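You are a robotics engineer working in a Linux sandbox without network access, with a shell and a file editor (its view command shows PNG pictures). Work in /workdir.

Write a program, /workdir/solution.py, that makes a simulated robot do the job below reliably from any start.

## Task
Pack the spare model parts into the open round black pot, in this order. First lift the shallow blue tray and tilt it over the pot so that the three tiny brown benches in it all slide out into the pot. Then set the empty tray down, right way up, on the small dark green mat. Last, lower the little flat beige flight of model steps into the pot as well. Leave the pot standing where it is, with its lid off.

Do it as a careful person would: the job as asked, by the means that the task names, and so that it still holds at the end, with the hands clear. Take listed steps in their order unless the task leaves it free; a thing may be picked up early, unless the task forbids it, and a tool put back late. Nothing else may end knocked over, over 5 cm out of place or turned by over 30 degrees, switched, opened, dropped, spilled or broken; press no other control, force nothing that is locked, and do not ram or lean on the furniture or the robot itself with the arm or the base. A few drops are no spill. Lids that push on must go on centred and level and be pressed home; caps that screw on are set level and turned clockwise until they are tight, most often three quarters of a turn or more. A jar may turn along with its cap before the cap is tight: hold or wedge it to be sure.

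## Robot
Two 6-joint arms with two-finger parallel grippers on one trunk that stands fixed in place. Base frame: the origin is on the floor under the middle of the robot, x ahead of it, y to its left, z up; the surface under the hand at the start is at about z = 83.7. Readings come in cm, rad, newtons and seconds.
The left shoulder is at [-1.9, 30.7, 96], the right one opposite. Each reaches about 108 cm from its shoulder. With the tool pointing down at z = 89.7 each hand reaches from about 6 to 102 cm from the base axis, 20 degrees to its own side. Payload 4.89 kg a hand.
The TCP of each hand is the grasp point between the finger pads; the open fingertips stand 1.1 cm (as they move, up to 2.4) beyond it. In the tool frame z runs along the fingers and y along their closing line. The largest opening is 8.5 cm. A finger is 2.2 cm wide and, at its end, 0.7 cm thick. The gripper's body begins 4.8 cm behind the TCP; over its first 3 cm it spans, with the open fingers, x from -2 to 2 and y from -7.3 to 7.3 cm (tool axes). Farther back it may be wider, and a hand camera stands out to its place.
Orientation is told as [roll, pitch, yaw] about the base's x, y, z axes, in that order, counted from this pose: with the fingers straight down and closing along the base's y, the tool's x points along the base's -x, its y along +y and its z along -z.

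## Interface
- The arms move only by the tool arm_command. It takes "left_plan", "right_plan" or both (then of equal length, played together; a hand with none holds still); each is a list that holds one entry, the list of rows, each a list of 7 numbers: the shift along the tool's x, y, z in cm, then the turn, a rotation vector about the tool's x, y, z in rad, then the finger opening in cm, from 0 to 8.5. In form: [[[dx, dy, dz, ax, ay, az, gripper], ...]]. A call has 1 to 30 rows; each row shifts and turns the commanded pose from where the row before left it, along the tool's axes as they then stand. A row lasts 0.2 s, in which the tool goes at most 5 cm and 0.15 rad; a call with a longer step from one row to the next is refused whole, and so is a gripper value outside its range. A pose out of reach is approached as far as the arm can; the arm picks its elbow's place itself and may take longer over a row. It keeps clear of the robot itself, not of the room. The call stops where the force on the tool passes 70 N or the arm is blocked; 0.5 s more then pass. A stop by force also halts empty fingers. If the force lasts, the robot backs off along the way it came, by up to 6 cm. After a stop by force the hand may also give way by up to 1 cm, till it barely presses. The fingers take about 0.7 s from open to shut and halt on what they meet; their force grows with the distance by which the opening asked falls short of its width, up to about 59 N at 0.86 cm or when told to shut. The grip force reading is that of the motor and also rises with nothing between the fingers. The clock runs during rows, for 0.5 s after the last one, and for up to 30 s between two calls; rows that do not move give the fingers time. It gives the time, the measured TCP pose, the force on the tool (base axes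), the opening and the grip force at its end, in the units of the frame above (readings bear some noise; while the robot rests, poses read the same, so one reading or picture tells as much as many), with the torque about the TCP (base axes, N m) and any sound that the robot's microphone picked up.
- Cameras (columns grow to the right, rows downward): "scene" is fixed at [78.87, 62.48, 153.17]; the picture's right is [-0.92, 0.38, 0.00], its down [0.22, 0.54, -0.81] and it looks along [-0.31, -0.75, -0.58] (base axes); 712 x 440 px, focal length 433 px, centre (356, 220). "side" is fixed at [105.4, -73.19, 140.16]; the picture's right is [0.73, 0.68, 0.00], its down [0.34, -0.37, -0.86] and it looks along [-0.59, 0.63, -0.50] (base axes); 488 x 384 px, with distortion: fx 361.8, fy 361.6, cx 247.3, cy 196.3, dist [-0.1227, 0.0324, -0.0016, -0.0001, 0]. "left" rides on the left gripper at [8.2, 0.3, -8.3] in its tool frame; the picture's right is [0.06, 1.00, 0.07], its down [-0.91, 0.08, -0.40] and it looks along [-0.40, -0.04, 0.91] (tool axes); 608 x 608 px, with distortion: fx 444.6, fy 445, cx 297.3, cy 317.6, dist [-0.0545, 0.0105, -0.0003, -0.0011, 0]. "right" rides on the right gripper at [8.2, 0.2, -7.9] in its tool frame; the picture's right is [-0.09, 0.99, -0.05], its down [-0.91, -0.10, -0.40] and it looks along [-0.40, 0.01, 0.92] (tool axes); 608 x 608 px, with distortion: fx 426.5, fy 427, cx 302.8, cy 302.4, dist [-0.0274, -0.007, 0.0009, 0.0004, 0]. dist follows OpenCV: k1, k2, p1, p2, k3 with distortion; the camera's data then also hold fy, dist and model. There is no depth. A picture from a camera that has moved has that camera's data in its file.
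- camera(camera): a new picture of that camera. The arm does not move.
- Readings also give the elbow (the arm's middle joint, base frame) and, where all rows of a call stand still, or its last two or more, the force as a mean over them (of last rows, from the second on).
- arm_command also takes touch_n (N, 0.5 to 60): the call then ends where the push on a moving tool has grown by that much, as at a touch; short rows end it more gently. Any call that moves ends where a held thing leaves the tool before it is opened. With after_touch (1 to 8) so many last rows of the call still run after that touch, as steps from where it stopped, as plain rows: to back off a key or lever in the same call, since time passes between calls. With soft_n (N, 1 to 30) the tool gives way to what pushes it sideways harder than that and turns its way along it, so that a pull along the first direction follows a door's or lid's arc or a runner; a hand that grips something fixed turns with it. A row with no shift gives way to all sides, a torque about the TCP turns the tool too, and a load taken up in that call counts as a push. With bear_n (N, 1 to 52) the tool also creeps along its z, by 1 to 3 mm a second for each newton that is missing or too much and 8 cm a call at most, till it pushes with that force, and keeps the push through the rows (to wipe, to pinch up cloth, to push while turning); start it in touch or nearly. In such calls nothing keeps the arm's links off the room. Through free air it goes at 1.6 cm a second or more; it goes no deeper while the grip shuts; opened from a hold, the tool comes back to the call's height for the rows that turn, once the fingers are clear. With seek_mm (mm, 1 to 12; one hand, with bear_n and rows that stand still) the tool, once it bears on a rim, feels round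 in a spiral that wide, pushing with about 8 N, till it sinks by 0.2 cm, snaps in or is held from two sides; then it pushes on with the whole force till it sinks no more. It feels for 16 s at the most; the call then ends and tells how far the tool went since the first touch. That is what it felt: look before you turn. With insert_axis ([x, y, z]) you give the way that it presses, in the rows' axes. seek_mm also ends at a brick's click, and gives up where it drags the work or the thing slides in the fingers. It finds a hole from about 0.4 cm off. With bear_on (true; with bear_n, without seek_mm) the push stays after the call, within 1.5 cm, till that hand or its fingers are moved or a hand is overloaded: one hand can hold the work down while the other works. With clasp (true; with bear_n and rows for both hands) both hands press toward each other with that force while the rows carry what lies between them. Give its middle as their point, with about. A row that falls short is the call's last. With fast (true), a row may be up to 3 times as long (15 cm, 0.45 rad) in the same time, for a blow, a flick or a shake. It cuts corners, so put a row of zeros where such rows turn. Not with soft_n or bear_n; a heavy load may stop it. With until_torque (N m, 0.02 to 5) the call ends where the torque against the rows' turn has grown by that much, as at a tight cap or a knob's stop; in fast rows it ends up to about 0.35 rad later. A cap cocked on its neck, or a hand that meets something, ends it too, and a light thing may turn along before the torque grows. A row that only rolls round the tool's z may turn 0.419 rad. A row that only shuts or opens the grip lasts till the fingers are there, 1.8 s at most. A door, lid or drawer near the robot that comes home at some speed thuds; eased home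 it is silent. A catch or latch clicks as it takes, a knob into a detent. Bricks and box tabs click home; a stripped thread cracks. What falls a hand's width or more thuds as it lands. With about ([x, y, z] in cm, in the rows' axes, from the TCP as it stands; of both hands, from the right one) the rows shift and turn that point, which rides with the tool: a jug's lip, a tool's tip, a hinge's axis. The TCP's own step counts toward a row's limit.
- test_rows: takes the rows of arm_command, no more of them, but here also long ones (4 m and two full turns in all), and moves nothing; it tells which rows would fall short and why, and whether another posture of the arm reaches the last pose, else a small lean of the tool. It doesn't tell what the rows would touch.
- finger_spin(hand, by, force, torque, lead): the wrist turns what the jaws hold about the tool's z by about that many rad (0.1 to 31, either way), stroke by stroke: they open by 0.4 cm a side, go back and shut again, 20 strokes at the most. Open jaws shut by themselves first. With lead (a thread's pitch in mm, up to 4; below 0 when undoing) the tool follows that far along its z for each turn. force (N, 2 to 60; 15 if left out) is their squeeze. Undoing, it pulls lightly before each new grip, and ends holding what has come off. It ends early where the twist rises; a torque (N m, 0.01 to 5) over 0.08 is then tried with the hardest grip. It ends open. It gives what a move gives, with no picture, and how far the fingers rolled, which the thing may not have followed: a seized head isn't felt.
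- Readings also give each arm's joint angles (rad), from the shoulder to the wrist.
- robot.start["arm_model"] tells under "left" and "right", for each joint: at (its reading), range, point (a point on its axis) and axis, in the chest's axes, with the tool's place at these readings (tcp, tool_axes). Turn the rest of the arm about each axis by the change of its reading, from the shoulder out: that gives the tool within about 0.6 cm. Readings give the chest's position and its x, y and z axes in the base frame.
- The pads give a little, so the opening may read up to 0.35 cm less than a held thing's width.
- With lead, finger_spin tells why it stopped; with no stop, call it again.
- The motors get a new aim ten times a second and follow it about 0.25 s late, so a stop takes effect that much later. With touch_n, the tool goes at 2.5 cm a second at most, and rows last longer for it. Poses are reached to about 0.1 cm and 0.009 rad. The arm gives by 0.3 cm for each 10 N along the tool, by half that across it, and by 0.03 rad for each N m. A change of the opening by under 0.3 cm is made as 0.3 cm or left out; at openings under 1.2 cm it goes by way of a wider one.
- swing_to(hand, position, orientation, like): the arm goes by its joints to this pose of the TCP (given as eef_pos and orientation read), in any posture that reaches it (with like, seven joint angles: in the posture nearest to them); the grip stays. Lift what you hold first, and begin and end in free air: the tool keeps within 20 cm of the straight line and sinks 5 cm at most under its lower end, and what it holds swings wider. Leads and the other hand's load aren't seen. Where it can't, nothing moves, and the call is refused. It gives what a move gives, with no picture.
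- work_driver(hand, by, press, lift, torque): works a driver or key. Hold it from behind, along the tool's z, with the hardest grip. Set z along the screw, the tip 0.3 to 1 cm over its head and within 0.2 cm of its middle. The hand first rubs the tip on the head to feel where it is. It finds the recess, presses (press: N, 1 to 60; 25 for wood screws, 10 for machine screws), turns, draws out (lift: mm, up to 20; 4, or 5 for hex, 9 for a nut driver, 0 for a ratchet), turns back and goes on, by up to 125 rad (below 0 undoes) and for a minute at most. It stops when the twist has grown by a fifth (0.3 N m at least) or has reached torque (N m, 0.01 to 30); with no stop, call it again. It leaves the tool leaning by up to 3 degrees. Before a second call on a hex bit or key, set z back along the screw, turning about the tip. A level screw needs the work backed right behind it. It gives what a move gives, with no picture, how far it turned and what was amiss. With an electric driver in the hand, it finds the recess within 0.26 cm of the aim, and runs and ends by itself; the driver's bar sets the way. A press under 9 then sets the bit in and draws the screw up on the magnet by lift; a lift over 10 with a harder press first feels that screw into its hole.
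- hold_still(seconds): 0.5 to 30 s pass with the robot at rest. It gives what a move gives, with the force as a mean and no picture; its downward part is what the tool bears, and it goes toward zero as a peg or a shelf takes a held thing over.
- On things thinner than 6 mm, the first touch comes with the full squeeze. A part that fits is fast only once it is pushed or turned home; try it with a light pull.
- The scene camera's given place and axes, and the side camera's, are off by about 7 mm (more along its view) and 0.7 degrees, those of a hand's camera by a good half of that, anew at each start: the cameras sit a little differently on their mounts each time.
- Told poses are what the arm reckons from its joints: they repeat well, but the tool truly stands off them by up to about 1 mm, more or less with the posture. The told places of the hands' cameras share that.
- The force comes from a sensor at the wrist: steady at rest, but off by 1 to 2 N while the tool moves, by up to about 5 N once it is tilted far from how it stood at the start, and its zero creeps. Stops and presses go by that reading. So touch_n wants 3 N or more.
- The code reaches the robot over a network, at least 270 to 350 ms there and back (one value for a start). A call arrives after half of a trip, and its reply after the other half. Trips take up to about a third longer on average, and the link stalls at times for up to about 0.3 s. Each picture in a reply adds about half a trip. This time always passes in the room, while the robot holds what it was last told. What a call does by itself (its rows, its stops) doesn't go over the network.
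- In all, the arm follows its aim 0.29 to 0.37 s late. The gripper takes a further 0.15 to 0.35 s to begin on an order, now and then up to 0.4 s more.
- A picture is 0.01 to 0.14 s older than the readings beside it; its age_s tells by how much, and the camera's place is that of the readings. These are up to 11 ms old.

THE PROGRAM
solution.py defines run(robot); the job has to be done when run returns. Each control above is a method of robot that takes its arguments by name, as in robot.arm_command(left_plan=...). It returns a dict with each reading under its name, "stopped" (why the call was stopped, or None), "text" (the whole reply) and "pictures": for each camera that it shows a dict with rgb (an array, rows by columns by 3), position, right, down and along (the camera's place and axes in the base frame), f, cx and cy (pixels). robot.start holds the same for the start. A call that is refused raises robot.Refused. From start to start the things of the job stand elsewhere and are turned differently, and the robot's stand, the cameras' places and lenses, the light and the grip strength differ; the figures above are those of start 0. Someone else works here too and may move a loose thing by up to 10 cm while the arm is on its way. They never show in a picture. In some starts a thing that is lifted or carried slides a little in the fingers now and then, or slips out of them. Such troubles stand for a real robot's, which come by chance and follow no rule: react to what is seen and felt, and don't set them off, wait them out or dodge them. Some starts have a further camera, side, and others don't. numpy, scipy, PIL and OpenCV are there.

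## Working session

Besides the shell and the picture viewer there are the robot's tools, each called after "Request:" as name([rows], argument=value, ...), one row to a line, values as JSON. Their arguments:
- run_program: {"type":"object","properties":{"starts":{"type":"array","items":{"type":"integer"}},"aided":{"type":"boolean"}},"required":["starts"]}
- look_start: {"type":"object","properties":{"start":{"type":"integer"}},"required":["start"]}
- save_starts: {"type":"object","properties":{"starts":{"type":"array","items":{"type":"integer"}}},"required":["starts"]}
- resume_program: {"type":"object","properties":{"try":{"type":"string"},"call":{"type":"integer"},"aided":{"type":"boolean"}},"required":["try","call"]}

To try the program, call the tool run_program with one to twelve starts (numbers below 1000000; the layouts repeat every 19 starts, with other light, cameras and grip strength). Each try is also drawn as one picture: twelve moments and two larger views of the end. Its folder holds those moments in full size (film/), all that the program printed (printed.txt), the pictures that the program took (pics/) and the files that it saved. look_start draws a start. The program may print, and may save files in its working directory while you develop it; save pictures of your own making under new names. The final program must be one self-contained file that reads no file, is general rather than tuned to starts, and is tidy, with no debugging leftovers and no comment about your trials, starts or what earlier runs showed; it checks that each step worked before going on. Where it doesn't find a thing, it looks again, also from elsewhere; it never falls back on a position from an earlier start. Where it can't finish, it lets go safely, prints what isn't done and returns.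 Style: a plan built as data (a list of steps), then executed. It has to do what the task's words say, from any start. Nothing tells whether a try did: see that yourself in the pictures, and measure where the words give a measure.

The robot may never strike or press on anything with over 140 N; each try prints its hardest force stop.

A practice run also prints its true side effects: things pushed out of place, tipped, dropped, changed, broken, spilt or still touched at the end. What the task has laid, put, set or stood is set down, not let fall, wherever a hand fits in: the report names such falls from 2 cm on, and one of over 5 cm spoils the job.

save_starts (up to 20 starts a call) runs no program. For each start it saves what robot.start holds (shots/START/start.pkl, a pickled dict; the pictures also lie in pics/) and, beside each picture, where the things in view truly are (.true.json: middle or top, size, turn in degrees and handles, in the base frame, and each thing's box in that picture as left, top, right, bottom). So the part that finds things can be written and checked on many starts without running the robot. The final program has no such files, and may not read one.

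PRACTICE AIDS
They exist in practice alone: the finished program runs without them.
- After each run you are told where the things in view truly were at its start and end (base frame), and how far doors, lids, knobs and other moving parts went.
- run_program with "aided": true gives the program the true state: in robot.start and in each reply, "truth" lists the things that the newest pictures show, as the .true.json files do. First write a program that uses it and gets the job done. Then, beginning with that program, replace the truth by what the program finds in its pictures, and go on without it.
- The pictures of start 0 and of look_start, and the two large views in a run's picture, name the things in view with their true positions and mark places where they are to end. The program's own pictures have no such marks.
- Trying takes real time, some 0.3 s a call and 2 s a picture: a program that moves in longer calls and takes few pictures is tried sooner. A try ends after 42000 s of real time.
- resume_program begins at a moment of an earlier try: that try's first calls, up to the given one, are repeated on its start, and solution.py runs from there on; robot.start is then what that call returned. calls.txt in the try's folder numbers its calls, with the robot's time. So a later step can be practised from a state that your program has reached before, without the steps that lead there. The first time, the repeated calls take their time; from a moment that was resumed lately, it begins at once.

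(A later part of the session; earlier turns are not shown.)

View /workdir/runs/028_start60/film.png

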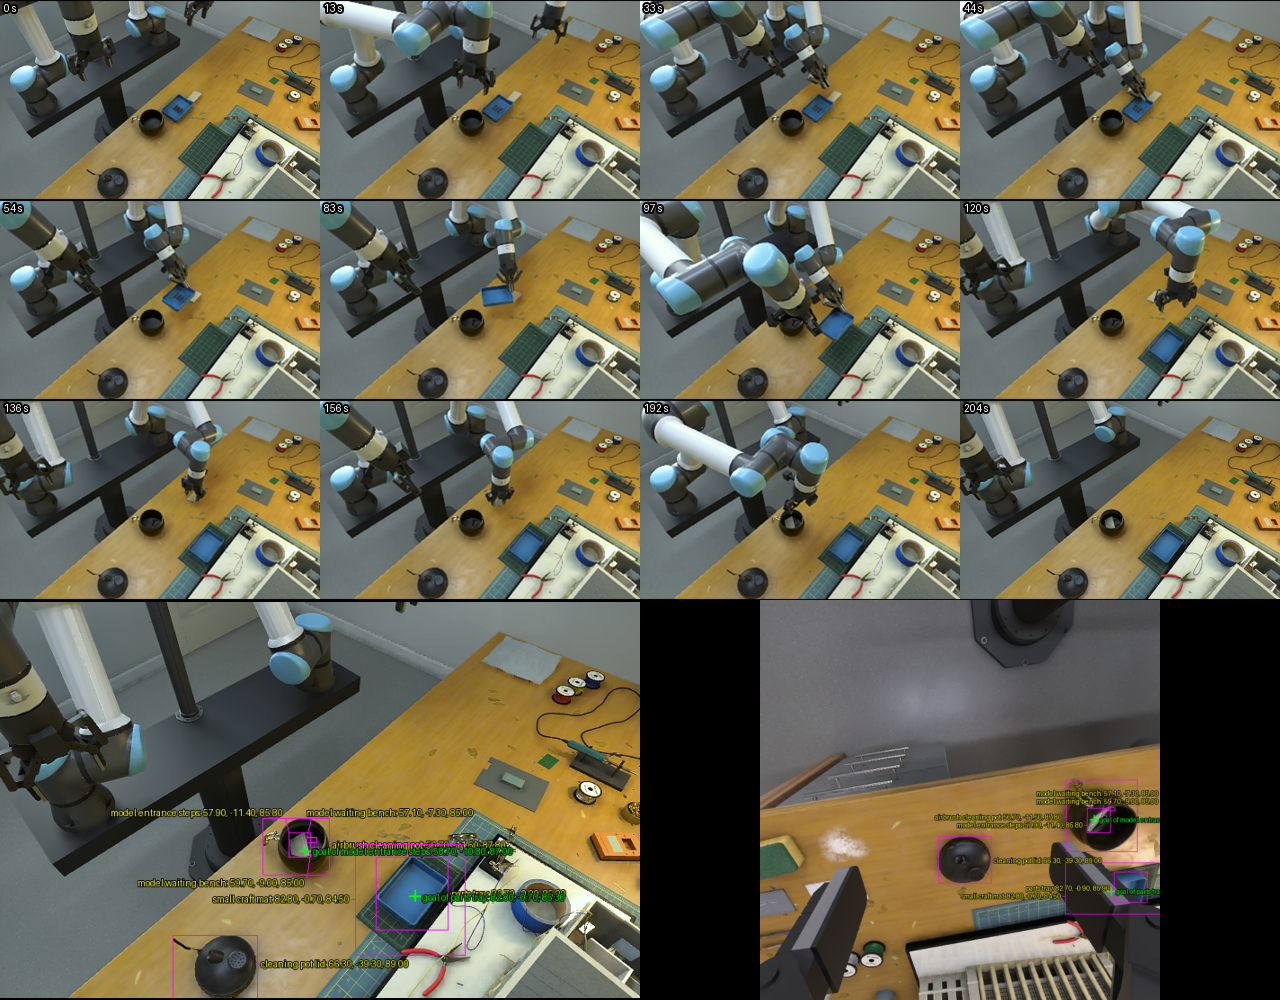

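```bash
cd /workdir; cat dev/sum.sh; grep -v pic runs/028_start60/log.txt | cut -c1-170 | sed -n 1,140p
```

```text
#!/bin/bash
# brief summary of runs with given prefix
for r in /workdir/runs/$1_*; do echo "$(basename $r): $(grep -E 'PRINT| test | rest |heard|hardest|reach|update False|Traceback' $r/log.txt | cut -c1-${2:-170} | tr '\n' '|')"; done
== find the things
   [1] t2 left 6 [ 65.41  21.59 116.28] [ 0. 10.  0.] F [ 0.3 -0.8 -0.9] gap 8.51  
   [1] t2 right 6 [ 65.93 -20.87 116.87] [-0.  7.  0.] F [-0.1 -0.2 -0.1] gap 8.51  
   [4] t6 left 9 [ 61.23  12.28 114.6 ] [ 0. -8. 65.] F [-0.3  0.3  0.6] gap 8.51  
   [4] t6 right 9 [ 61.83 -29.55 115.4 ] [  0. -12.  65.] F [ 0.  -0.3  0.1] gap 8.51  
   [7] t10 left 9 [ 50.37  21.62 111.96] [ -0. -20.   0.] F [-0.4  0.2  0.5] gap 8.51  
   [7] t10 right 9 [ 50.61 -20.87 112.74] [  0. -24.  -0.] F [ 0.  -1.2 -0.2] gap 8.51  
   [10] t13 left 9 [ 62.3   30.21 114.65] [ -0.  -8. -65.] F [-0.2 -0.7 -0.8] gap 8.51  
   [10] t13 right 9 [ 62.13 -12.3  115.4 ] [  0. -12. -65.] F [-0.2 -0.1  0. ] gap 8.51  
 table 84.23
  tray p[59.88  5.21 85.56] yaw -85.4 tilt 0.0 size[13.95  9.66  2.66] sup 0.93 fill 0.91 seen 7.92
  pot p[ 58.64 -10.87  87.73] yaw 0.0 tilt 0.0 size[11.79 11.79  7.01] sup 0.87 fill 0.95 seen 5.61
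  mat p[82.45 -0.69 84.4 ] yaw -85.4 tilt 0.0 size[24.65 11.55  0.35] sup 0.92 fill 0.69 seen 7.37
  steps p[60.56 17.41 84.85] yaw 96.0 tilt 0.0 size[7.43 4.22 1.24] sup 0.81 fill 0.75 seen 6.95
  lid p[ 67.29 -39.33  86.2 ] yaw 0.0 tilt 0.0 size[11.69 11.69  3.94] sup 0.96 fill 0.97 seen 5.11
== lift the tray
   [14] t24 right 22 [ 53.63 -11.66 119.61] [  0. -24.  70.] F [ 0.4 -0.7 -0.2] gap 8.51  
 update True tray p[59.99  5.11 85.56] yaw -85.2 tilt 0.0 size[13.95  9.66  2.66] sup 0.97 fill 0.92 seen 0.85
   [17] t29 left 14 [ 60.39   5.72 101.06] [ 0.  4. -0.] F [ 0.2  0.6 -0.3] gap 8.51  
 update True tray p[59.87  5.26 85.56] yaw -85.4 tilt 0.0 size[13.95  9.66  2.66] sup 0.99 fill 0.92 seen 1.00
   [19] t33 left 10 [57.55 11.78 96.59] [  0. -46.   5.] F [-0.7  1.3  2.2] gap 1.37  
   [20] t37 left 12 [57.56 11.75 90.67] [  0. -46.   5.] F [-1.2  1.4  1.7] gap 1.37  
 update True tray p[59.94  5.28 85.56] yaw -84.9 tilt 0.0 size[13.95  9.66  2.66] sup 0.95 fill 0.89 seen 1.17
   [23] t39 left 2 [57.53 11.78 90.06] [ -0. -46.   5.] F [-0.4  1.2  2. ] gap 1.37  
   [24] t43 left 16 [57.52 11.76 87.08] [ -0. -46.   5.] F [-0.4  1.6  3. ] gap 1.37 eft hand): the force on the tool changed b 
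   [25] t44 left 1 [57.52 11.74 87.16] [ -0. -46.   5.] F [-0.5  1.7  2.1] gap 1.37  
   [26] t46 left 2 [57.52 11.74 87.17] [ -0. -46.   5.] F [-0.5  1.7  2.2] gap 0.32  
   [27] t48 left 7 [57.53 11.8  96.64] [ -0. -46.   5.] F [-0.9  1.6  1.1] gap 0.32  
 held moved [ 0.13  0.01 -0.5 ] 2.4deg tray p[60.08  5.35 94.53] yaw -84.9 tilt 2.5 size[13.95  9.66  2.66] sup 0.93 fill 0.98 seen 1.07
== pour the benches into the pot
   [31] t53 right 10 [ 52.29 -27.67 122.93] [ -0. -23.  70.] F [-0.3 -0.8  0. ] gap 8.51  
 held moved [-0.04 -0.   -0.03] 0.3deg tray p[60.06  5.33 94.51] yaw -84.9 tilt 2.7 size[13.95  9.66  2.66] sup 0.95 fill 0.99 seen 1.04
 update True pot p[ 58.63 -10.99  87.73] yaw 0.0 tilt 0.0 size[11.79 11.79  7.01] sup 0.93 fill 0.96 seen 1.00
   [35] t57 left 10 [60.5   4.57 97.32] [ -1. -49. -33.] F [ 0.   0.6 -0.6] gap 0.32  
 held moved [-0.02  0.01 -0.02] 0.2deg tray p[58.55 -2.1  95.28] yaw -123.0 tilt 0.5 size[13.95  9.66  2.66] sup 0.92 fill 0.99 seen 1.05
 update True pot p[ 58.68 -10.96  87.73] yaw 0.0 tilt 0.0 size[11.79 11.79  7.01] sup 0.84 fill 0.94 seen 1.00
   [39] t66 left 30 [ 65.38  -8.32 106.1 ] [  52.   -4. -119.] F [ 0.6  0.6 -0.4] gap 0.32  
   [40] t68 left 5 [ 63.03 -11.05 106.38] [  56.    8. -128.] F [ 0.6  0.5 -0.3] gap 0.32  
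 held moved [-0.13 -0.02  0.05] 1.4deg tray p[62.59 -9.33 99.4 ] yaw 130.6 tilt 74.3 size[13.95  9.66  2.66] sup 0.91 fill 0.99 seen 0.91
 update True pot p[ 58.64 -10.97  87.73] yaw 0.0 tilt 0.0 size[11.79 11.79  7.01] sup 0.89 fill 0.95 seen 0.80
   [44] t74 left 23 [ 50.46 -16.55 101.22] [  84.   61. -128.] F [1.4 0.1 0.4] gap 0.32  
   [45] t76 left 3 [ 50.47 -16.55 101.22] [  84.   61. -128.] F [1.3 0.2 0.5] gap 0.32  
   [46] t83 left 30 [61.37 11.39 97.56] [  5. -46. -40.] F [0.6 0.1 0.1] gap 0.32  
   [47] t84 left 1 [60.5  11.63 96.75] [ -0. -47. -32.] F [0.3 0.2 0.3] gap 0.32  
   [49] t88 right 14 [ 56.74   4.   125.54] [ 0.  3. 30.] F [ 0.1 -0.3  0. ] gap 8.51  
 held moved [ 0.24 -0.15 -0.61] 3.5deg tray p[58.79  4.81 94.18] yaw -122.6 tilt 3.3 size[13.95  9.66  2.66] sup 0.82 fill 1.00 seen 1.08
 benches_in False
== set the tray on the mat
   [52] t93 left 10 [72.5   5.66 97.73] [  0. -51.   4.] F [-0.9  1.8  2. ] gap 0.32  
   [54] t97 right 14 [ 76.11 -17.59 117.22] [  0. -24.  70.] F [ 0.  -1.  -0.6] gap 8.51  
 held moved [-0.19 -0.02  0.12] 1.5deg tray p[75.21 -0.77 95.39] yaw -85.5 tilt 1.6 size[13.95  9.66  2.66] sup 0.77 fill 0.99 seen 1.14
 update True mat p[82.49 -0.76 84.4 ] yaw -85.5 tilt 0.0 size[24.65 11.55  0.35] sup 0.78 fill 0.81 seen 1.45
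   [57] t101 left 10 [79.9   5.75 90.78] [ -0. -50.   5.] F [-0.7  1.4  2.2] gap 0.32  
   [58] t105 left 18 [79.84  5.72 88.26] [ -0. -50.   5.] F [-0.5  1.6  3.3] gap 0.32 eft hand): the force on the tool changed b 
   [59] t107 left 2 [79.84  5.72 88.26] [ -0. -49.   5.] F [-0.6  1.3  2.4] gap 1.67  
   [60] t110 left 10 [ 73.74   5.22 101.18] [ -0. -50.   5.] F [-0.8  1.9  1.7] gap 1.67  
   [63] t114 left 10 [ 78.73   2.1  107.84] [  0.  -4. -30.] F [ 0.1  0.2 -0.1] gap 8.51  
 update True tray p[82.66 -0.88 85.96] yaw -85.1 tilt 0.0 size[13.95  9.66  2.66] sup 0.98 fill 0.97 seen 2.00
 update True mat p[82.49 -0.74 84.4 ] yaw -85.4 tilt 0.0 size[24.65 11.55  0.35] sup 0.85 fill 0.65 seen 1.50
 benches_in False
 benches_in False
== leave no bench beside the pot
   [65] t120 right 18 [ 39.95 -42.03 120.19] [ 0. -0.  0.] F [ 0.4 -0.1  0.2] gap 8.51  
 rest right
   [67] t123 left 10 [ 56.22 -12.97 114.23] [  0.   6. -30.] F [ 0.6  0.3 -0.4] gap 8.51  
   [70] t127 left 10 [ 61.92  -2.49 112.31] [-0. 16. -0.] F [ 1.1 -0.7 -1. ] gap 8.51  
 strays []
== lift the steps
   [73] t131 left 10 [ 61.01  18.02 100.29] [-0.  4. -0.] F [ 0.4  0.  -0.5] gap 8.51  
 update True steps p[60.59 17.45 84.85] yaw 96.2 tilt 0.0 size[7.43 4.22 1.24] sup 0.99 fill 0.70 seen 1.00
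   [75] t136 left 17 [60.88 14.86 88.64] [  0.   0. -84.] F [ 0.1  0.5 -0.3] gap 5.6  
 update True steps p[60.61 17.4  84.85] yaw 96.1 tilt 0.0 size[7.43 4.22 1.24] sup 0.96 fill 0.93 seen 0.90
   [78] t138 left 1 [60.89 14.89 88.16] [  0.   0. -84.] F [ 0.3  0.  -0.6] gap 5.6  
   [79] t141 left 12 [60.92 14.87 86.18] [  0.   0. -84.] F [0.  0.3 0.4] gap 5.64 eft hand): the force on the tool changed b 
 update True steps p[60.63 17.4  84.85] yaw 96.2 tilt 0.0 size[7.43 4.22 1.24] sup 0.96 fill 0.97 seen 0.84
   [81] t143 left 1 [60.91 14.88 86.37] [  0.   0. -84.] F [ 0.1  0.3 -0.3] gap 5.6  
   [82] t145 left 2 [60.92 14.88 86.42] [ -0.  -0. -84.] F [ 0.   0.  -0.6] gap 4.28  
 update True steps p[60.59 17.42 84.85] yaw 96.2 tilt 0.0 size[7.35 4.31 1.25] sup 0.97 fill 0.94 seen 0.66
   [84] t147 left 3 [60.92 14.89 89.44] [ -0.  -0. -84.] F [-0.1 -0.2 -0.5] gap 4.28  
 held moved [-0.    0.04 -0.05] 0.1deg steps p[60.59 17.47 87.82] yaw 96.2 tilt 0.2 size[7.35 4.31 1.25] sup 0.96 fill 0.92 seen 0.68
== lower the steps into the pot
   [86] t152 left 14 [59.97  5.3  90.68] [  0.   0. -34.] F [-0.1  0.2 -0.5] gap 4.28  
   [88] t156 right 14 [ 52.38 -27.8  122.95] [ -0. -23.  70.] F [ 0.3 -0.8 -0.3] gap 8.51  
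 held moved [-0.06  0.04  0.08] 0.6deg steps p[57.72  6.78 89.15] yaw 146.3 tilt 0.7 size[7.35 4.31 1.25] sup 0.83 fill 0.47 seen 0.87
 update True pot p[ 58.64 -10.96  87.73] yaw 0.0 tilt 0.0 size[11.79 11.79  7.01] sup 0.91 fill 0.84 seen 1.05
   [91] t160 left 13 [ 59.23 -11.6   98.75] [  0. -30. -37.] F [ 0.2  0.4 -0.8] gap 4.28  
 held moved [-0.06  0.04  0.  ] 1.6deg steps p[ 57.98 -10.71  96.06] yaw 142.8 tilt 31.4 size[7.35 4.31 1.25] sup 0.90 fill 0.36 seen 0.85
 update True pot p[ 58.68 -10.87  87.73] yaw 0.0 tilt 0.0 size[11.79 11.79  7.01] sup 0.88 fill 0.98 seen 1.13
   [94] t163 left 2 [ 59.55 -11.43  97.59] [  0. -30. -37.] F [-0.1 -0.2 -0.3] gap 4.28  
   [95] t169 left 26 [ 59.52 -11.4   90.43] [  0. -30. -37.] F [0.1 0.2 1.1] gap 4.28 eft hand): the force on the tool changed b 
   [96] t170 left 5 [ 59.49 -11.37  90.44] [  0. -30. -37.] F [-0.3 -0.1  1.6] gap 4.28 ft hand): the force on the tool changed by 
   [97] t174 left 13 [ 59.79 -11.75  89.55] [ -0. -18. -37.] F [-0.3  0.   1.5] gap 4.28  
   [98] t175 left 7 [ 59.78 -11.76  89.52] [  0. -18. -37.] F [ 0.3 -0.2  0.6] gap 4.28 ft hand): the force on the tool changed by 
   [99] t177 left 4 [ 59.79 -11.75  89.53] [ -0. -18. -37.] F [0.1 0.  0. ] gap 4.81  
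   [100] t179 left 5 [ 59.86 -11.79  92.56] [ -0. -18. -37.] F [-0.3  0.1 -0.9] gap 4.81  
   [101] t182 left 8 [ 59.78 -11.82 101.17] [ -0. -18. -37.] F [-0.1 -0.3 -0.3] gap 4.81  
== check the result
   [102] t187 left 22 [ 40.02  42.06 120.24] [-0. -0.  0.] F [ 0.   0.1 -0.7] gap 4.81  
 rest left
   [104] t192 right 14 [ 63.19 -10.65 105.71] [ 0. 14.  0.] F [ 0.2  0.3 -0.5] gap 8.51  
 update True pot p[ 58.74 -10.9   87.73] yaw 0.0 tilt 0.0 size[11.79 11.79  7.01] sup 0.97 fill 0.63 seen 1.00
 steps_in True
   [107] t195 right 10 [ 78.96  -2.97 108.5 ] [ 0. -7. 30.] F [ 0.5 -0.3 -0.4] gap 8.51  
 update True tray p[82.7  -0.88 85.96] yaw -85.1 tilt 0.0 size[13.95  9.66  2.66] sup 0.98 fill 0.97 seen 1.00
 update True mat p[82.54 -0.74 84.4 ] yaw -85.3 tilt 0.0 size[24.65 11.55  0.35] sup 0.83 fill 0.93 seen 0.78
 benches_in False
== draw the hands back
   [109] t198 left 6 [ 40.04  42.07 120.24] [ 0. -0.  0.] F [-0.5 -0.2 -0.8] gap 4.81  
 rest left
   [110] t204 right 22 [ 40.13 -42.   120.25] [-0. -1.  0.] F [ 0.7 -0.1 -0.5] gap 8.51  
 rest right
PRINT done
cpu 7.159174038
```

Request:
run_program(starts=[52,53,54,55,56,57,58,59,61,62,63,64])

```text
start 52: the program ran to its end; ended at 221 s after 110 calls; force stops 0; side effects: none; picture: runs/029_start52/film.png
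truly, at the start (base frame, cm): parts tray middle [60.5, 0.5, 82.2], turned -87.0 degrees; airbrush cleaning pot middle [63.8, -26.0, 84.4], turned -72.0 degrees; model waiting bench middle [59.0, 0.5, 81.9], turned -87.0 degrees; model waiting bench middle [61.9, 0.6, 81.9], turned -87.0 degrees; model waiting bench middle [60.5, 0.5, 81.9], turned -87.0 degrees; small craft mat middle [82.4, -5.9, 81.2], turned -87.0 degrees; model entrance steps middle [62.5, 13.8, 81.5], turned 130.0 degrees
truly, at the end (base frame, cm): parts tray middle [82.1, -5.9, 82.6], turned -87.0 degrees; airbrush cleaning pot middle [63.9, -26.0, 84.4], turned -72.0 degrees; model waiting bench middle [64.5, -24.2, 81.7], turned -119.0 degrees; model waiting bench middle [66.2, -28.3, 81.6], turned 106.0 degrees; model waiting bench middle [66.5, -24.3, 81.6], turned 42.0 degrees; small craft mat middle [82.4, -5.9, 81.2], turned -87.0 degrees; model entrance steps middle [65.4, -25.4, 82.8], turned 6.0 degrees; cleaning pot lid middle [65.2, -42.8, 85.6], turned -87.0 degrees
truly, parts that move: magnifier turns from -5 (shut) to 95 (open) degrees: -0.3 at the start, -0.3 to -0.3 on the way, -0.3 at the end; magnifier wing nut turns from -180 (shut) to 90 (open) degrees: 0 at the start, 0 to 0 on the way, 0 at the end; spare-clamp wing nut turns from -180 (shut) to 90 (open) degrees: 0 at the start, 0 to 0 on the way, 0 at the end; spare clamp pin turns from -50 (shut) to 50 (open) degrees: -0 at the start, -0 to -0 on the way, -0 at the end; stand cross bar turns from -60 (shut) to 60 (open) degrees: 0 at the start, 0 to 0 on the way, 0 at the end; bar wing nut turns from -180 (shut) to 90 (open) degrees: 0 at the start, 0 to 0 on the way, 0 at the end; clip wing nut turns from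 -180 (shut) to 90 (open) degrees: 0 at the start, 0 to 0 on the way, 0 at the end; clip arm turns from -60 (shut) to 60 (open) degrees: -0 at the start, -0 to -0 on the way, -0 at the end
done

start 53: the program ran to its end; ended at 270 s after 147 calls; force stops 0; side effects: none; picture: runs/029_start53/film.png
truly, at the start (base frame, cm): parts tray middle [62.1, 4.3, 84.8], turned -86.0 degrees; airbrush cleaning pot middle [59.0, -22.4, 87.1], turned -72.0 degrees; model waiting bench middle [60.6, 4.2, 84.5], turned -86.0 degrees; model waiting bench middle [63.6, 4.4, 84.5], turned -86.0 degrees; model waiting bench middle [62.1, 4.3, 84.5], turned -86.0 degrees; small craft mat middle [84.8, -1.6, 83.8], turned -86.0 degrees; model entrance steps middle [58.8, 49.9, 84.1], turned 128.0 degrees
truly, at the end (base frame, cm): parts tray middle [85.0, -1.5, 85.2], turned -85.0 degrees; airbrush cleaning pot middle [59.0, -22.4, 87.1], turned -72.0 degrees; model waiting bench middle [59.1, -20.5, 84.3], turned 60.0 degrees; model waiting bench middle [59.4, -24.7, 84.2], turned -40.0 degrees; model waiting bench middle [57.2, -21.2, 84.3], turned 99.0 degrees; small craft mat middle [84.8, -1.6, 83.8], turned -86.0 degrees; model entrance steps middle [61.0, -21.6, 85.1], turned 140.0 degrees; cleaning pot lid middle [68.3, -40.0, 88.2], turned -86.0 degrees
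truly, parts that move: magnifier turns from -5 (shut) to 95 (open) degrees: -0.2 at the start, -0.3 to -0.2 on the way, -0.3 at the end; magnifier wing nut turns from -180 (shut) to 90 (open) degrees: 0 at the start, 0 to 0 on the way, 0 at the end; clip arm turns from -60 (shut) to 60 (open) degrees: -0 at the start, -0 to -0 on the way, -0 at the end; clip wing nut turns from -180 (shut) to 90 (open) degrees: 0 at the start, 0 to 0 on the way, 0 at the end; crocodile clip turns from 0 (shut) to 26 (open) degrees: -0 at the start, -0 to -0 on the way, -0 at the end; stand cross bar turns from -60 (shut) to 60 (open) degrees: 0 at the start, 0 to 0 on the way, 0 at the end; spare-clamp wing nut turns from -180 (shut) to 90 (open) degrees: 0 at the start, 0 to 0 on the way, 0 at the end; bar wing nut turns from -180 (shut) to 90 (open) degrees: -0 at the start, -0 to -0 on the way, -0 at the end
lower the steps into the pot: it slipped out of the fingers
lower the steps into the pot: it slipped out of the fingers
done

start 54: the program ran to its end; ended at 204 s after 108 calls; force stops 0; side effects: none; picture: runs/029_start54/film.png
truly, at the start (base frame, cm): parts tray middle [62.9, -2.9, 77.9], turned -94.0 degrees; airbrush cleaning pot middle [53.6, -27.5, 79.9], turned 13.0 degrees; model waiting bench middle [61.6, -2.8, 77.6], turned -94.0 degrees; model waiting bench middle [64.3, -3.0, 77.6], turned -94.0 degrees; model waiting bench middle [62.9, -2.9, 77.6], turned -94.0 degrees; small craft mat middle [82.4, -11.2, 77.0], turned -94.0 degrees; model entrance steps middle [73.9, 3.1, 77.2], turned -17.0 degrees; cleaning pot lid middle [62.6, -43.2, 81.0], turned -94.0 degrees
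truly, at the end (base frame, cm): parts tray middle [82.2, -11.1, 78.3], turned -94.0 degrees; airbrush cleaning pot middle [53.6, -27.6, 79.9], turned 13.0 degrees; model waiting bench middle [55.2, -27.2, 77.3], turned 109.0 degrees; model waiting bench middle [50.7, -25.8, 77.4], turned 70.0 degrees; small craft mat middle [82.4, -11.2, 77.0], turned -94.0 degrees; model entrance steps middle [53.1, -25.7, 78.4], turned -46.0 degrees; cleaning pot lid middle [62.6, -43.2, 81.0], turned -94.0 degrees
truly, parts that move: magnifier turns from -5 (shut) to 95 (open) degrees: -0.1 at the start, -0.1 to -0.1 on the way, -0.1 at the end; spare-clamp wing nut turns from -180 (shut) to 90 (open) degrees: 0 at the start, 0 to 0 on the way, 0 at the end; spare clamp pin turns from -50 (shut) to 50 (open) degrees: -0 at the start, -0 to -0 on the way, -0 at the end; pliers handle turns from 0 (shut) to 50 (open) degrees: 34 at the start, 34 to 34 on the way, 34 at the end; magnifier wing nut turns from -180 (shut) to 90 (open) degrees: 0 at the start, 0 to 0 on the way, 0 at the end; clip arm turns from -60 (shut) to 60 (open) degrees: -0 at the start, -0 to -0 on the way, -0 at the end; stand cross bar turns from -60 (shut) to 60 (open) degrees: 0 at the start, 0 to 0 on the way, 0 at the end; bar wing nut turns from -180 (shut) to 90 (open) degrees: 0 at the start, 0 to 0 on the way, 0 at the end
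done

start 55: the program ran to its end; ended at 263 s after 147 calls; force stops 0; side effects: none; picture: runs/029_start55/film.png
truly, at the start (base frame, cm): parts tray middle [59.1, 4.6, 78.8], turned -88.0 degrees; airbrush cleaning pot middle [63.5, -16.6, 80.7], turned 128.0 degrees; model waiting bench middle [57.8, 4.5, 78.5], turned -88.0 degrees; model waiting bench middle [60.4, 4.6, 78.5], turned -88.0 degrees; model waiting bench middle [59.1, 4.6, 78.5], turned -88.0 degrees; small craft mat middle [78.9, -1.4, 77.9], turned -88.0 degrees; model entrance steps middle [59.2, 32.3, 78.1], turned 101.0 degrees; cleaning pot lid middle [63.1, -34.8, 81.8], turned -88.0 degrees; magnifier middle [79.8, 13.4, 82.9], turned to -0.2 degrees (shut -5.0, open 95.0)
truly, at the end (base frame, cm): parts tray middle [79.1, -1.4, 79.1], turned -87.0 degrees; airbrush cleaning pot middle [63.6, -16.6, 80.7], turned 128.0 degrees; model waiting bench middle [65.2, -18.1, 78.2], turned -10.0 degrees; model waiting bench middle [64.6, -15.9, 78.3], turned 24.0 degrees; model waiting bench middle [65.8, -18.0, 78.6], turned 89.0 degrees; small craft mat middle [78.9, -1.4, 77.9], turned -88.0 degrees; model entrance steps middle [61.4, -18.1, 78.9], turned 143.0 degrees; cleaning pot lid middle [63.1, -34.8, 81.8], turned -88.0 degrees
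truly, parts that move: magnifier turns from -5 (shut) to 95 (open) degrees: -0.2 at the start, -0.4 to -0.2 on the way, -0.4 at the end; magnifier wing nut turns from -180 (shut) to 90 (open) degrees: 0 at the start, 0 to 0 on the way, 0 at the end; spare-clamp wing nut turns from -180 (shut) to 90 (open) degrees: 0 at the start, 0 to 0 on the way, 0 at the end; spare clamp pin turns from -50 (shut) to 50 (open) degrees: -0 at the start, -0 to -0 on the way, -0 at the end; stand cross bar turns from -60 (shut) to 60 (open) degrees: 0 at the start, 0 to 0 on the way, 0 at the end; clip arm turns from -60 (shut) to 60 (open) degrees: -0 at the start, -0 to -0 on the way, -0 at the end; clip wing nut turns from -180 (shut) to 90 (open) degrees: 0 at the start, 0 to 0 on the way, 0 at the end; crocodile clip turns from 0 (shut) to 26 (open) degrees: -0.1 at the start, -0.1 to -0.1 on the way, -0.1 at the end
set the tray on the mat: the tray had slid too far in the fingers
lower the steps into the pot: it slipped out of the fingers
done

start 56: the program ran to its end; ended at 265 s after 147 calls; force stops 0; side effects: none; picture: runs/029_start56/film.png
truly, at the start (base frame, cm): parts tray middle [63.8, -4.2, 80.3], turned -89.0 degrees; airbrush cleaning pot middle [64.8, -20.8, 82.3], turned 47.0 degrees; model waiting bench middle [62.4, -4.2, 80.0], turned -89.0 degrees; model waiting bench middle [65.1, -4.1, 80.0], turned -89.0 degrees; model waiting bench middle [63.8, -4.2, 80.0], turned -89.0 degrees; small craft mat middle [83.8, -10.9, 79.4], turned -89.0 degrees; model entrance steps middle [70.9, 8.0, 79.7], turned 104.0 degrees; cleaning pot lid middle [66.6, -44.3, 83.4], turned -89.0 degrees
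truly, at the end (base frame, cm): parts tray middle [83.8, -10.8, 80.7], turned -88.0 degrees; airbrush cleaning pot middle [64.8, -20.8, 82.3], turned 46.0 degrees; model waiting bench middle [65.6, -17.1, 79.7], turned 168.0 degrees; model waiting bench middle [64.1, -17.3, 79.8], turned 92.0 degrees; model waiting bench middle [64.6, -20.7, 79.8], turned -134.0 degrees; small craft mat middle [83.8, -10.9, 79.4], turned -89.0 degrees; model entrance steps middle [63.2, -19.2, 80.6], turned 139.0 degrees; cleaning pot lid middle [66.6, -44.3, 83.4], turned -89.0 degrees
truly, parts that move: magnifier turns from -5 (shut) to 95 (open) degrees: -0.2 at the start, -0.3 to -0.2 on the way, -0.3 at the end; spare-clamp wing nut turns from -180 (shut) to 90 (open) degrees: 0 at the start, 0 to 0 on the way, 0 at the end; spare clamp pin turns from -50 (shut) to 50 (open) degrees: -0 at the start, -0 to -0 on the way, -0 at the end; magnifier wing nut turns from -180 (shut) to 90 (open) degrees: 0 at the start, 0 to 0 on the way, 0 at the end; pliers handle turns from 0 (shut) to 50 (open) degrees: 34 at the start, 34 to 34 on the way, 34 at the end; stand cross bar turns from -60 (shut) to 60 (open) degrees: 0 at the start, 0 to 0 on the way, 0 at the end; clip wing nut turns from -180 (shut) to 90 (open) degrees: 0 at the start, 0 to 0 on the way, 0 at the end; clip arm turns from -60 (shut) to 60 (open) degrees: -0 at the start, -0 to -0 on the way, -0 at the end
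set the tray on the mat: the tray had slid too far in the fingers
lower the steps into the pot: it slipped out of the fingers
done

start 57: the program ran to its end; ended at 209 s after 108 calls; force stops 0; side effects: none; picture: runs/029_start57/film.png
truly, at the start (base frame, cm): parts tray middle [59.6, -10.3, 85.0], turned -96.0 degrees; airbrush cleaning pot middle [57.3, -31.3, 87.1], turned -55.0 degrees; model waiting bench middle [58.2, -10.2, 84.7], turned -96.0 degrees; model waiting bench middle [61.1, -10.5, 84.7], turned -96.0 degrees; model waiting bench middle [59.6, -10.3, 84.7], turned -96.0 degrees; small craft mat middle [80.2, -19.9, 84.0], turned -96.0 degrees; model entrance steps middle [60.0, 21.0, 84.3], turned -137.0 degrees
truly, at the end (base frame, cm): parts tray middle [79.9, -20.0, 85.4], turned -96.0 degrees; airbrush cleaning pot middle [57.3, -31.4, 87.1], turned -54.0 degrees; model waiting bench middle [59.0, -33.7, 84.5], turned 32.0 degrees; model waiting bench middle [55.9, -32.1, 84.3], turned 147.0 degrees; model waiting bench middle [61.4, -29.1, 84.3], turned 129.0 degrees; small craft mat middle [80.2, -19.9, 84.0], turned -96.0 degrees; model entrance steps middle [58.6, -30.1, 85.1], turned 135.0 degrees; cleaning pot lid middle [57.8, -53.5, 88.3], turned -96.0 degrees
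truly, parts that move: clip arm turns from -60 (shut) to 60 (open) degrees: -0 at the start, -0 to -0 on the way, -0 at the end; crocodile clip turns from 0 (shut) to 26 (open) degrees: -0.1 at the start, -0.1 to -0.1 on the way, -0.1 at the end; clip wing nut turns from -180 (shut) to 90 (open) degrees: 0 at the start, 0 to 0 on the way, 0 at the end; magnifier turns from -5 (shut) to 95 (open) degrees: -0.2 at the start, -0.3 to -0.2 on the way, -0.3 at the end; magnifier wing nut turns from -180 (shut) to 90 (open) degrees: 0 at the start, 0 to 0 on the way, 0 at the end; pliers handle turns from 0 (shut) to 50 (open) degrees: 34 at the start, 34 to 34 on the way, 34 at the end; spare clamp pin turns from -50 (shut) to 50 (open) degrees: -0 at the start, -0 to -0 on the way, -0 at the end; spare-clamp wing nut turns from -180 (shut) to 90 (open) degrees: 0 at the start, 0 to 0 on the way, 0 at the end
done

start 58: the program ran to its end; ended at 198 s after 107 calls; force stops 0; side effects: none; picture: runs/029_start58/film.png
truly, at the start (base frame, cm): parts tray middle [62.6, 7.5, 77.2], turned -84.0 degrees; airbrush cleaning pot middle [58.8, -13.3, 79.3], turned 90.0 degrees; model waiting bench middle [61.2, 7.3, 76.9], turned -84.0 degrees; model waiting bench middle [63.9, 7.6, 76.9], turned -84.0 degrees; model waiting bench middle [62.6, 7.5, 76.9], turned -84.0 degrees; small craft mat middle [83.5, 2.7, 76.3], turned -84.0 degrees; model entrance steps middle [55.3, 35.1, 76.6], turned 175.0 degrees; cleaning pot lid middle [69.5, -32.8, 80.3], turned -84.0 degrees
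truly, at the end (base frame, cm): parts tray middle [83.3, 2.9, 77.6], turned -84.0 degrees; airbrush cleaning pot middle [58.8, -13.4, 79.3], turned 91.0 degrees; model waiting bench middle [57.8, -17.0, 76.6], turned -177.0 degrees; model waiting bench middle [55.2, -14.4, 76.7], turned 55.0 degrees; small craft mat middle [83.5, 2.7, 76.3], turned -84.0 degrees; model entrance steps middle [57.7, -12.5, 77.3], turned 132.0 degrees
truly, parts that move: magnifier turns from -5 (shut) to 95 (open) degrees: -0.3 at the start, -0.4 to -0.3 on the way, -0.4 at the end; magnifier wing nut turns from -180 (shut) to 90 (open) degrees: -0 at the start, -0 to -0 on the way, -0 at the end; clip arm turns from -60 (shut) to 60 (open) degrees: -0 at the start, -0 to -0 on the way, -0 at the end; clip wing nut turns from -180 (shut) to 90 (open) degrees: 0 at the start, 0 to 0 on the way, 0 at the end; crocodile clip turns from 0 (shut) to 26 (open) degrees: -0 at the start, -0 to -0 on the way, -0 at the end; stand cross bar turns from -60 (shut) to 60 (open) degrees: 0 at the start, 0 to 0 on the way, 0 at the end; spare-clamp wing nut turns from -180 (shut) to 90 (open) degrees: 0 at the start, 0 to 0 on the way, 0 at the end; bar wing nut turns from -180 (shut) to 90 (open) degrees: 0 at the start, 0 to 0 on the way, 0 at the end
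done

start 59: the program ran to its end; ended at 234 s after 126 calls; force stops 0; side effects: none; picture: runs/029_start59/film.png
truly, at the start (base frame, cm): parts tray middle [58.2, -0.6, 76.6], turned -88.0 degrees; airbrush cleaning pot middle [52.0, -27.1, 78.5], turned 82.0 degrees; model waiting bench middle [56.9, -0.7, 76.3], turned -88.0 degrees; model waiting bench middle [59.6, -0.6, 76.3], turned -88.0 degrees; model waiting bench middle [58.3, -0.6, 76.3], turned -88.0 degrees; small craft mat middle [77.8, -6.8, 75.7], turned -88.0 degrees; model entrance steps middle [49.3, 35.3, 75.9], turned 67.0 degrees; cleaning pot lid middle [61.8, -39.6, 79.5], turned -88.0 degrees
truly, at the end (base frame, cm): parts tray middle [77.7, -6.8, 76.9], turned -88.0 degrees; airbrush cleaning pot middle [52.0, -27.2, 78.5], turned 83.0 degrees; model waiting bench middle [48.8, -27.4, 76.0], turned -84.0 degrees; model waiting bench middle [50.0, -27.7, 76.0], turned 108.0 degrees; model waiting bench middle [47.0, -29.1, 76.3], turned -61.0 degrees; small craft mat middle [77.8, -6.8, 75.7], turned -88.0 degrees; model entrance steps middle [50.4, -26.3, 76.8], turned -51.0 degrees; cleaning pot lid middle [61.8, -39.6, 79.5], turned -88.0 degrees
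truly, parts that move: magnifier wing nut turns from -180 (shut) to 90 (open) degrees: 0 at the start, 0 to 0 on the way, 0 at the end; magnifier turns from -5 (shut) to 95 (open) degrees: -0.2 at the start, -0.3 to -0.2 on the way, -0.3 at the end; spare-clamp wing nut turns from -180 (shut) to 90 (open) degrees: 0 at the start, 0 to 0 on the way, 0 at the end; spare clamp pin turns from -50 (shut) to 50 (open) degrees: -0 at the start, -0 to -0 on the way, -0 at the end; stand cross bar turns from -60 (shut) to 60 (open) degrees: 0 at the start, 0 to 0 on the way, 0 at the end; bar wing nut turns from -180 (shut) to 90 (open) degrees: 0 at the start, 0 to 0 on the way, 0 at the end; clip arm turns from -60 (shut) to 60 (open) degrees: -0 at the start, -0 to -0 on the way, -0 at the end; crocodile clip turns from 0 (shut) to 26 (open) degrees: -0.1 at the start, -0.1 to -0.1 on the way, -0.1 at the end
lower the steps into the pot: it slipped out of the fingers
done

start 61: the program ran to its end; ended at 210 s after 112 calls; force stops 0; side effects: none; picture: runs/029_start61/film.png
truly, at the start (base frame, cm): parts tray middle [57.3, 1.7, 85.6], turned -84.0 degrees; airbrush cleaning pot middle [60.0, -22.3, 87.8], turned 136.0 degrees; model waiting bench middle [55.8, 1.5, 85.3], turned -84.0 degrees; model waiting bench middle [58.8, 1.9, 85.3], turned -84.0 degrees; model waiting bench middle [57.3, 1.7, 85.3], turned -84.0 degrees; small craft mat middle [80.4, -3.6, 84.6], turned -84.0 degrees; model entrance steps middle [45.0, 19.3, 84.9], turned -152.0 degrees; cleaning pot lid middle [64.9, -42.9, 89.0], turned -84.0 degrees
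truly, at the end (base frame, cm): parts tray middle [80.0, -3.6, 86.1], turned -82.0 degrees; airbrush cleaning pot middle [60.1, -22.3, 87.8], turned 136.0 degrees; model waiting bench middle [59.1, -23.3, 85.0], turned 83.0 degrees; model waiting bench middle [55.4, -22.7, 84.9], turned 125.0 degrees; model waiting bench middle [58.0, -27.3, 84.9], turned -87.0 degrees; small craft mat middle [80.4, -3.6, 84.6], turned -84.0 degrees; model entrance steps middle [59.4, -24.2, 86.0], turned -167.0 degrees; cleaning pot lid middle [64.9, -42.9, 89.0], turned -84.0 degrees
truly, parts that move: magnifier turns from -5 (shut) to 95 (open) degrees: -0.2 at the start, -0.3 to -0.2 on the way, -0.3 at the end; magnifier wing nut turns from -180 (shut) to 90 (open) degrees: 0 at the start, 0 to 0 on the way, 0 at the end; spare-clamp wing nut turns from -180 (shut) to 90 (open) degrees: 0 at the start, 0 to 0 on the way, 0 at the end; spare clamp pin turns from -50 (shut) to 50 (open) degrees: -0 at the start, -0 to -0 on the way, -0 at the end; stand cross bar turns from -60 (shut) to 60 (open) degrees: 0 at the start, 0 to 0 on the way, 0 at the end; clip wing nut turns from -180 (shut) to 90 (open) degrees: 0 at the start, 0 to 0 on the way, 0 at the end; bar wing nut turns from -180 (shut) to 90 (open) degrees: 0 at the start, 0 to 0 on the way, 0 at the end; clip arm turns from -60 (shut) to 60 (open) degrees: -0 at the start, -0 to -0 on the way, -0 at the end
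done

start 62: the program ran to its end; ended at 188 s after 101 calls; force stops 0; side effects: model entrance steps was let fall 8 cm into its place; picture: runs/029_start62/film.png
truly, at the start (base frame, cm): parts tray middle [54.9, -1.3, 83.6], turned -93.0 degrees; airbrush cleaning pot middle [48.3, -19.5, 85.8], turned -145.0 degrees; model waiting bench middle [53.5, -1.2, 83.2], turned -93.0 degrees; model waiting bench middle [56.4, -1.3, 83.2], turned -93.0 degrees; model waiting bench middle [54.9, -1.3, 83.2], turned -93.0 degrees; small craft mat middle [76.6, -9.9, 82.5], turned -93.0 degrees; model entrance steps middle [52.6, 23.9, 82.8], turned -33.0 degrees
truly, at the end (base frame, cm): parts tray middle [76.2, -9.9, 84.0], turned -92.0 degrees; airbrush cleaning pot middle [48.3, -19.5, 85.8], turned -145.0 degrees; model waiting bench middle [49.9, -17.2, 82.9], turned 170.0 degrees; model waiting bench middle [46.4, -19.4, 82.9], turned -107.0 degrees; model waiting bench middle [50.1, -24.0, 82.9], turned 114.0 degrees; small craft mat middle [76.6, -9.9, 82.5], turned -93.0 degrees; model entrance steps middle [49.0, -22.0, 83.6], turned 59.0 degrees; cleaning pot lid middle [55.7, -45.7, 86.9], turned -93.0 degrees
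truly, parts that move: magnifier turns from -5 (shut) to 95 (open) degrees: -0.1 at the start, -0.2 to -0.1 on the way, -0.2 at the end; magnifier wing nut turns from -180 (shut) to 90 (open) degrees: 0 at the start, 0 to 0 on the way, 0 at the end; spare-clamp wing nut turns from -180 (shut) to 90 (open) degrees: 0 at the start, 0 to 0 on the way, 0 at the end; spare clamp pin turns from -50 (shut) to 50 (open) degrees: -0 at the start, -0 to -0 on the way, -0 at the end; stand cross bar turns from -60 (shut) to 60 (open) degrees: 0 at the start, 0 to 0 on the way, 0 at the end; bar wing nut turns from -180 (shut) to 90 (open) degrees: 0 at the start, 0 to 0 on the way, 0 at the end; clip arm turns from -60 (shut) to 60 (open) degrees: -0 at the start, -0 to -0 on the way, -0 at the end; crocodile clip turns from 0 (shut) to 26 (open) degrees: -0.1 at the start, -0.1 to -0.1 on the way, -0.1 at the end
lower the steps into the pot: it slipped out of the fingers
done

start 63: the program ran to its end; ended at 203 s after 107 calls; force stops 0; side effects: none; picture: runs/029_start63/film.png
truly, at the start (base frame, cm): parts tray middle [54.7, 4.5, 84.5], turned -84.0 degrees; airbrush cleaning pot middle [50.3, -14.1, 86.7], turned -87.0 degrees; model waiting bench middle [53.2, 4.3, 84.1], turned -84.0 degrees; model waiting bench middle [56.2, 4.7, 84.1], turned -84.0 degrees; model waiting bench middle [54.7, 4.5, 84.1], turned -84.0 degrees; small craft mat middle [77.6, -0.8, 83.5], turned -84.0 degrees; model entrance steps middle [49.0, 34.0, 83.8], turned 153.0 degrees
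truly, at the end (base frame, cm): parts tray middle [77.5, -0.9, 84.9], turned -84.0 degrees; airbrush cleaning pot middle [50.4, -14.1, 86.7], turned -87.0 degrees; model waiting bench middle [53.7, -10.9, 84.0], turned -108.0 degrees; model waiting bench middle [54.1, -13.4, 83.8], turned 162.0 degrees; model waiting bench middle [55.3, -16.9, 84.0], turned -144.0 degrees; small craft mat middle [77.6, -0.8, 83.4], turned -84.0 degrees; model entrance steps middle [51.4, -14.6, 84.7], turned 126.0 degrees; cleaning pot lid middle [62.1, -39.9, 87.9], turned -84.0 degrees
truly, parts that move: magnifier turns from -5 (shut) to 95 (open) degrees: -0.2 at the start, -0.3 to -0.2 on the way, -0.3 at the end; magnifier wing nut turns from -180 (shut) to 90 (open) degrees: 0 at the start, 0 to 0 on the way, 0 at the end; clip arm turns from -60 (shut) to 60 (open) degrees: -0 at the start, -0 to -0 on the way, -0 at the end; clip wing nut turns from -180 (shut) to 90 (open) degrees: 0 at the start, 0 to 0 on the way, 0 at the end; stand cross bar turns from -60 (shut) to 60 (open) degrees: 0 at the start, 0 to 0 on the way, 0 at the end; spare-clamp wing nut turns from -180 (shut) to 90 (open) degrees: -0 at the start, -0 to -0 on the way, -0 at the end; bar wing nut turns from -180 (shut) to 90 (open) degrees: 0 at the start, 0 to 0 on the way, 0 at the end; spare clamp pin turns from -50 (shut) to 50 (open) degrees: -0 at the start, -0 to -0 on the way, -0 at the end
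done

start 64: the program ran to its end; ended at 202 s after 112 calls; force stops 0; side effects: none; picture: runs/029_start64/film.png
truly, at the start (base frame, cm): parts tray middle [54.8, -8.2, 86.2], turned -97.0 degrees; airbrush cleaning pot middle [56.4, -31.0, 88.3], turned -138.0 degrees; model waiting bench middle [53.4, -8.0, 85.9], turned -97.0 degrees; model waiting bench middle [56.2, -8.3, 85.9], turned -97.0 degrees; model waiting bench middle [54.8, -8.2, 85.9], turned -97.0 degrees; small craft mat middle [75.3, -18.0, 85.2], turned -97.0 degrees; model entrance steps middle [52.0, 17.1, 85.5], turned 147.0 degrees; cleaning pot lid middle [52.5, -51.5, 89.5], turned -97.0 degrees
truly, at the end (base frame, cm): parts tray middle [75.1, -17.7, 86.6], turned -96.0 degrees; airbrush cleaning pot middle [56.4, -31.0, 88.3], turned -138.0 degrees; model waiting bench middle [57.0, -34.8, 85.7], turned 14.0 degrees; model waiting bench middle [54.6, -31.6, 85.5], turned -50.0 degrees; model waiting bench middle [56.4, -29.1, 85.5], turned 4.0 degrees; small craft mat middle [75.3, -18.0, 85.2], turned -97.0 degrees; model entrance steps middle [57.8, -32.2, 86.6], turned 135.0 degrees; cleaning pot lid middle [52.5, -51.5, 89.5], turned -97.0 degrees
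truly, parts that move: clip arm turns from -60 (shut) to 60 (open) degrees: -0 at the start, -0 to -0 on the way, -0 at the end; crocodile clip turns from 0 (shut) to 26 (open) degrees: -0.1 at the start, -0.1 to -0.1 on the way, -0.1 at the end; clip wing nut turns from -180 (shut) to 90 (open) degrees: 0 at the start, 0 to 0 on the way, 0 at the end; magnifier wing nut turns from -180 (shut) to 90 (open) degrees: 0 at the start, 0 to 0 on the way, 0 at the end; magnifier turns from -5 (shut) to 95 (open) degrees: -0.2 at the start, -0.3 to -0.2 on the way, -0.3 at the end; pliers handle turns from 0 (shut) to 50 (open) degrees: 34 at the start, 34 to 34 on the way, 34 at the end; spare-clamp wing nut turns from -180 (shut) to 90 (open) degrees: -0 at the start, -0 to -0 on the way, -0 at the end; stand cross bar turns from -60 (shut) to 60 (open) degrees: 0 at the start, 0 to 0 on the way, 0 at the end
done
```

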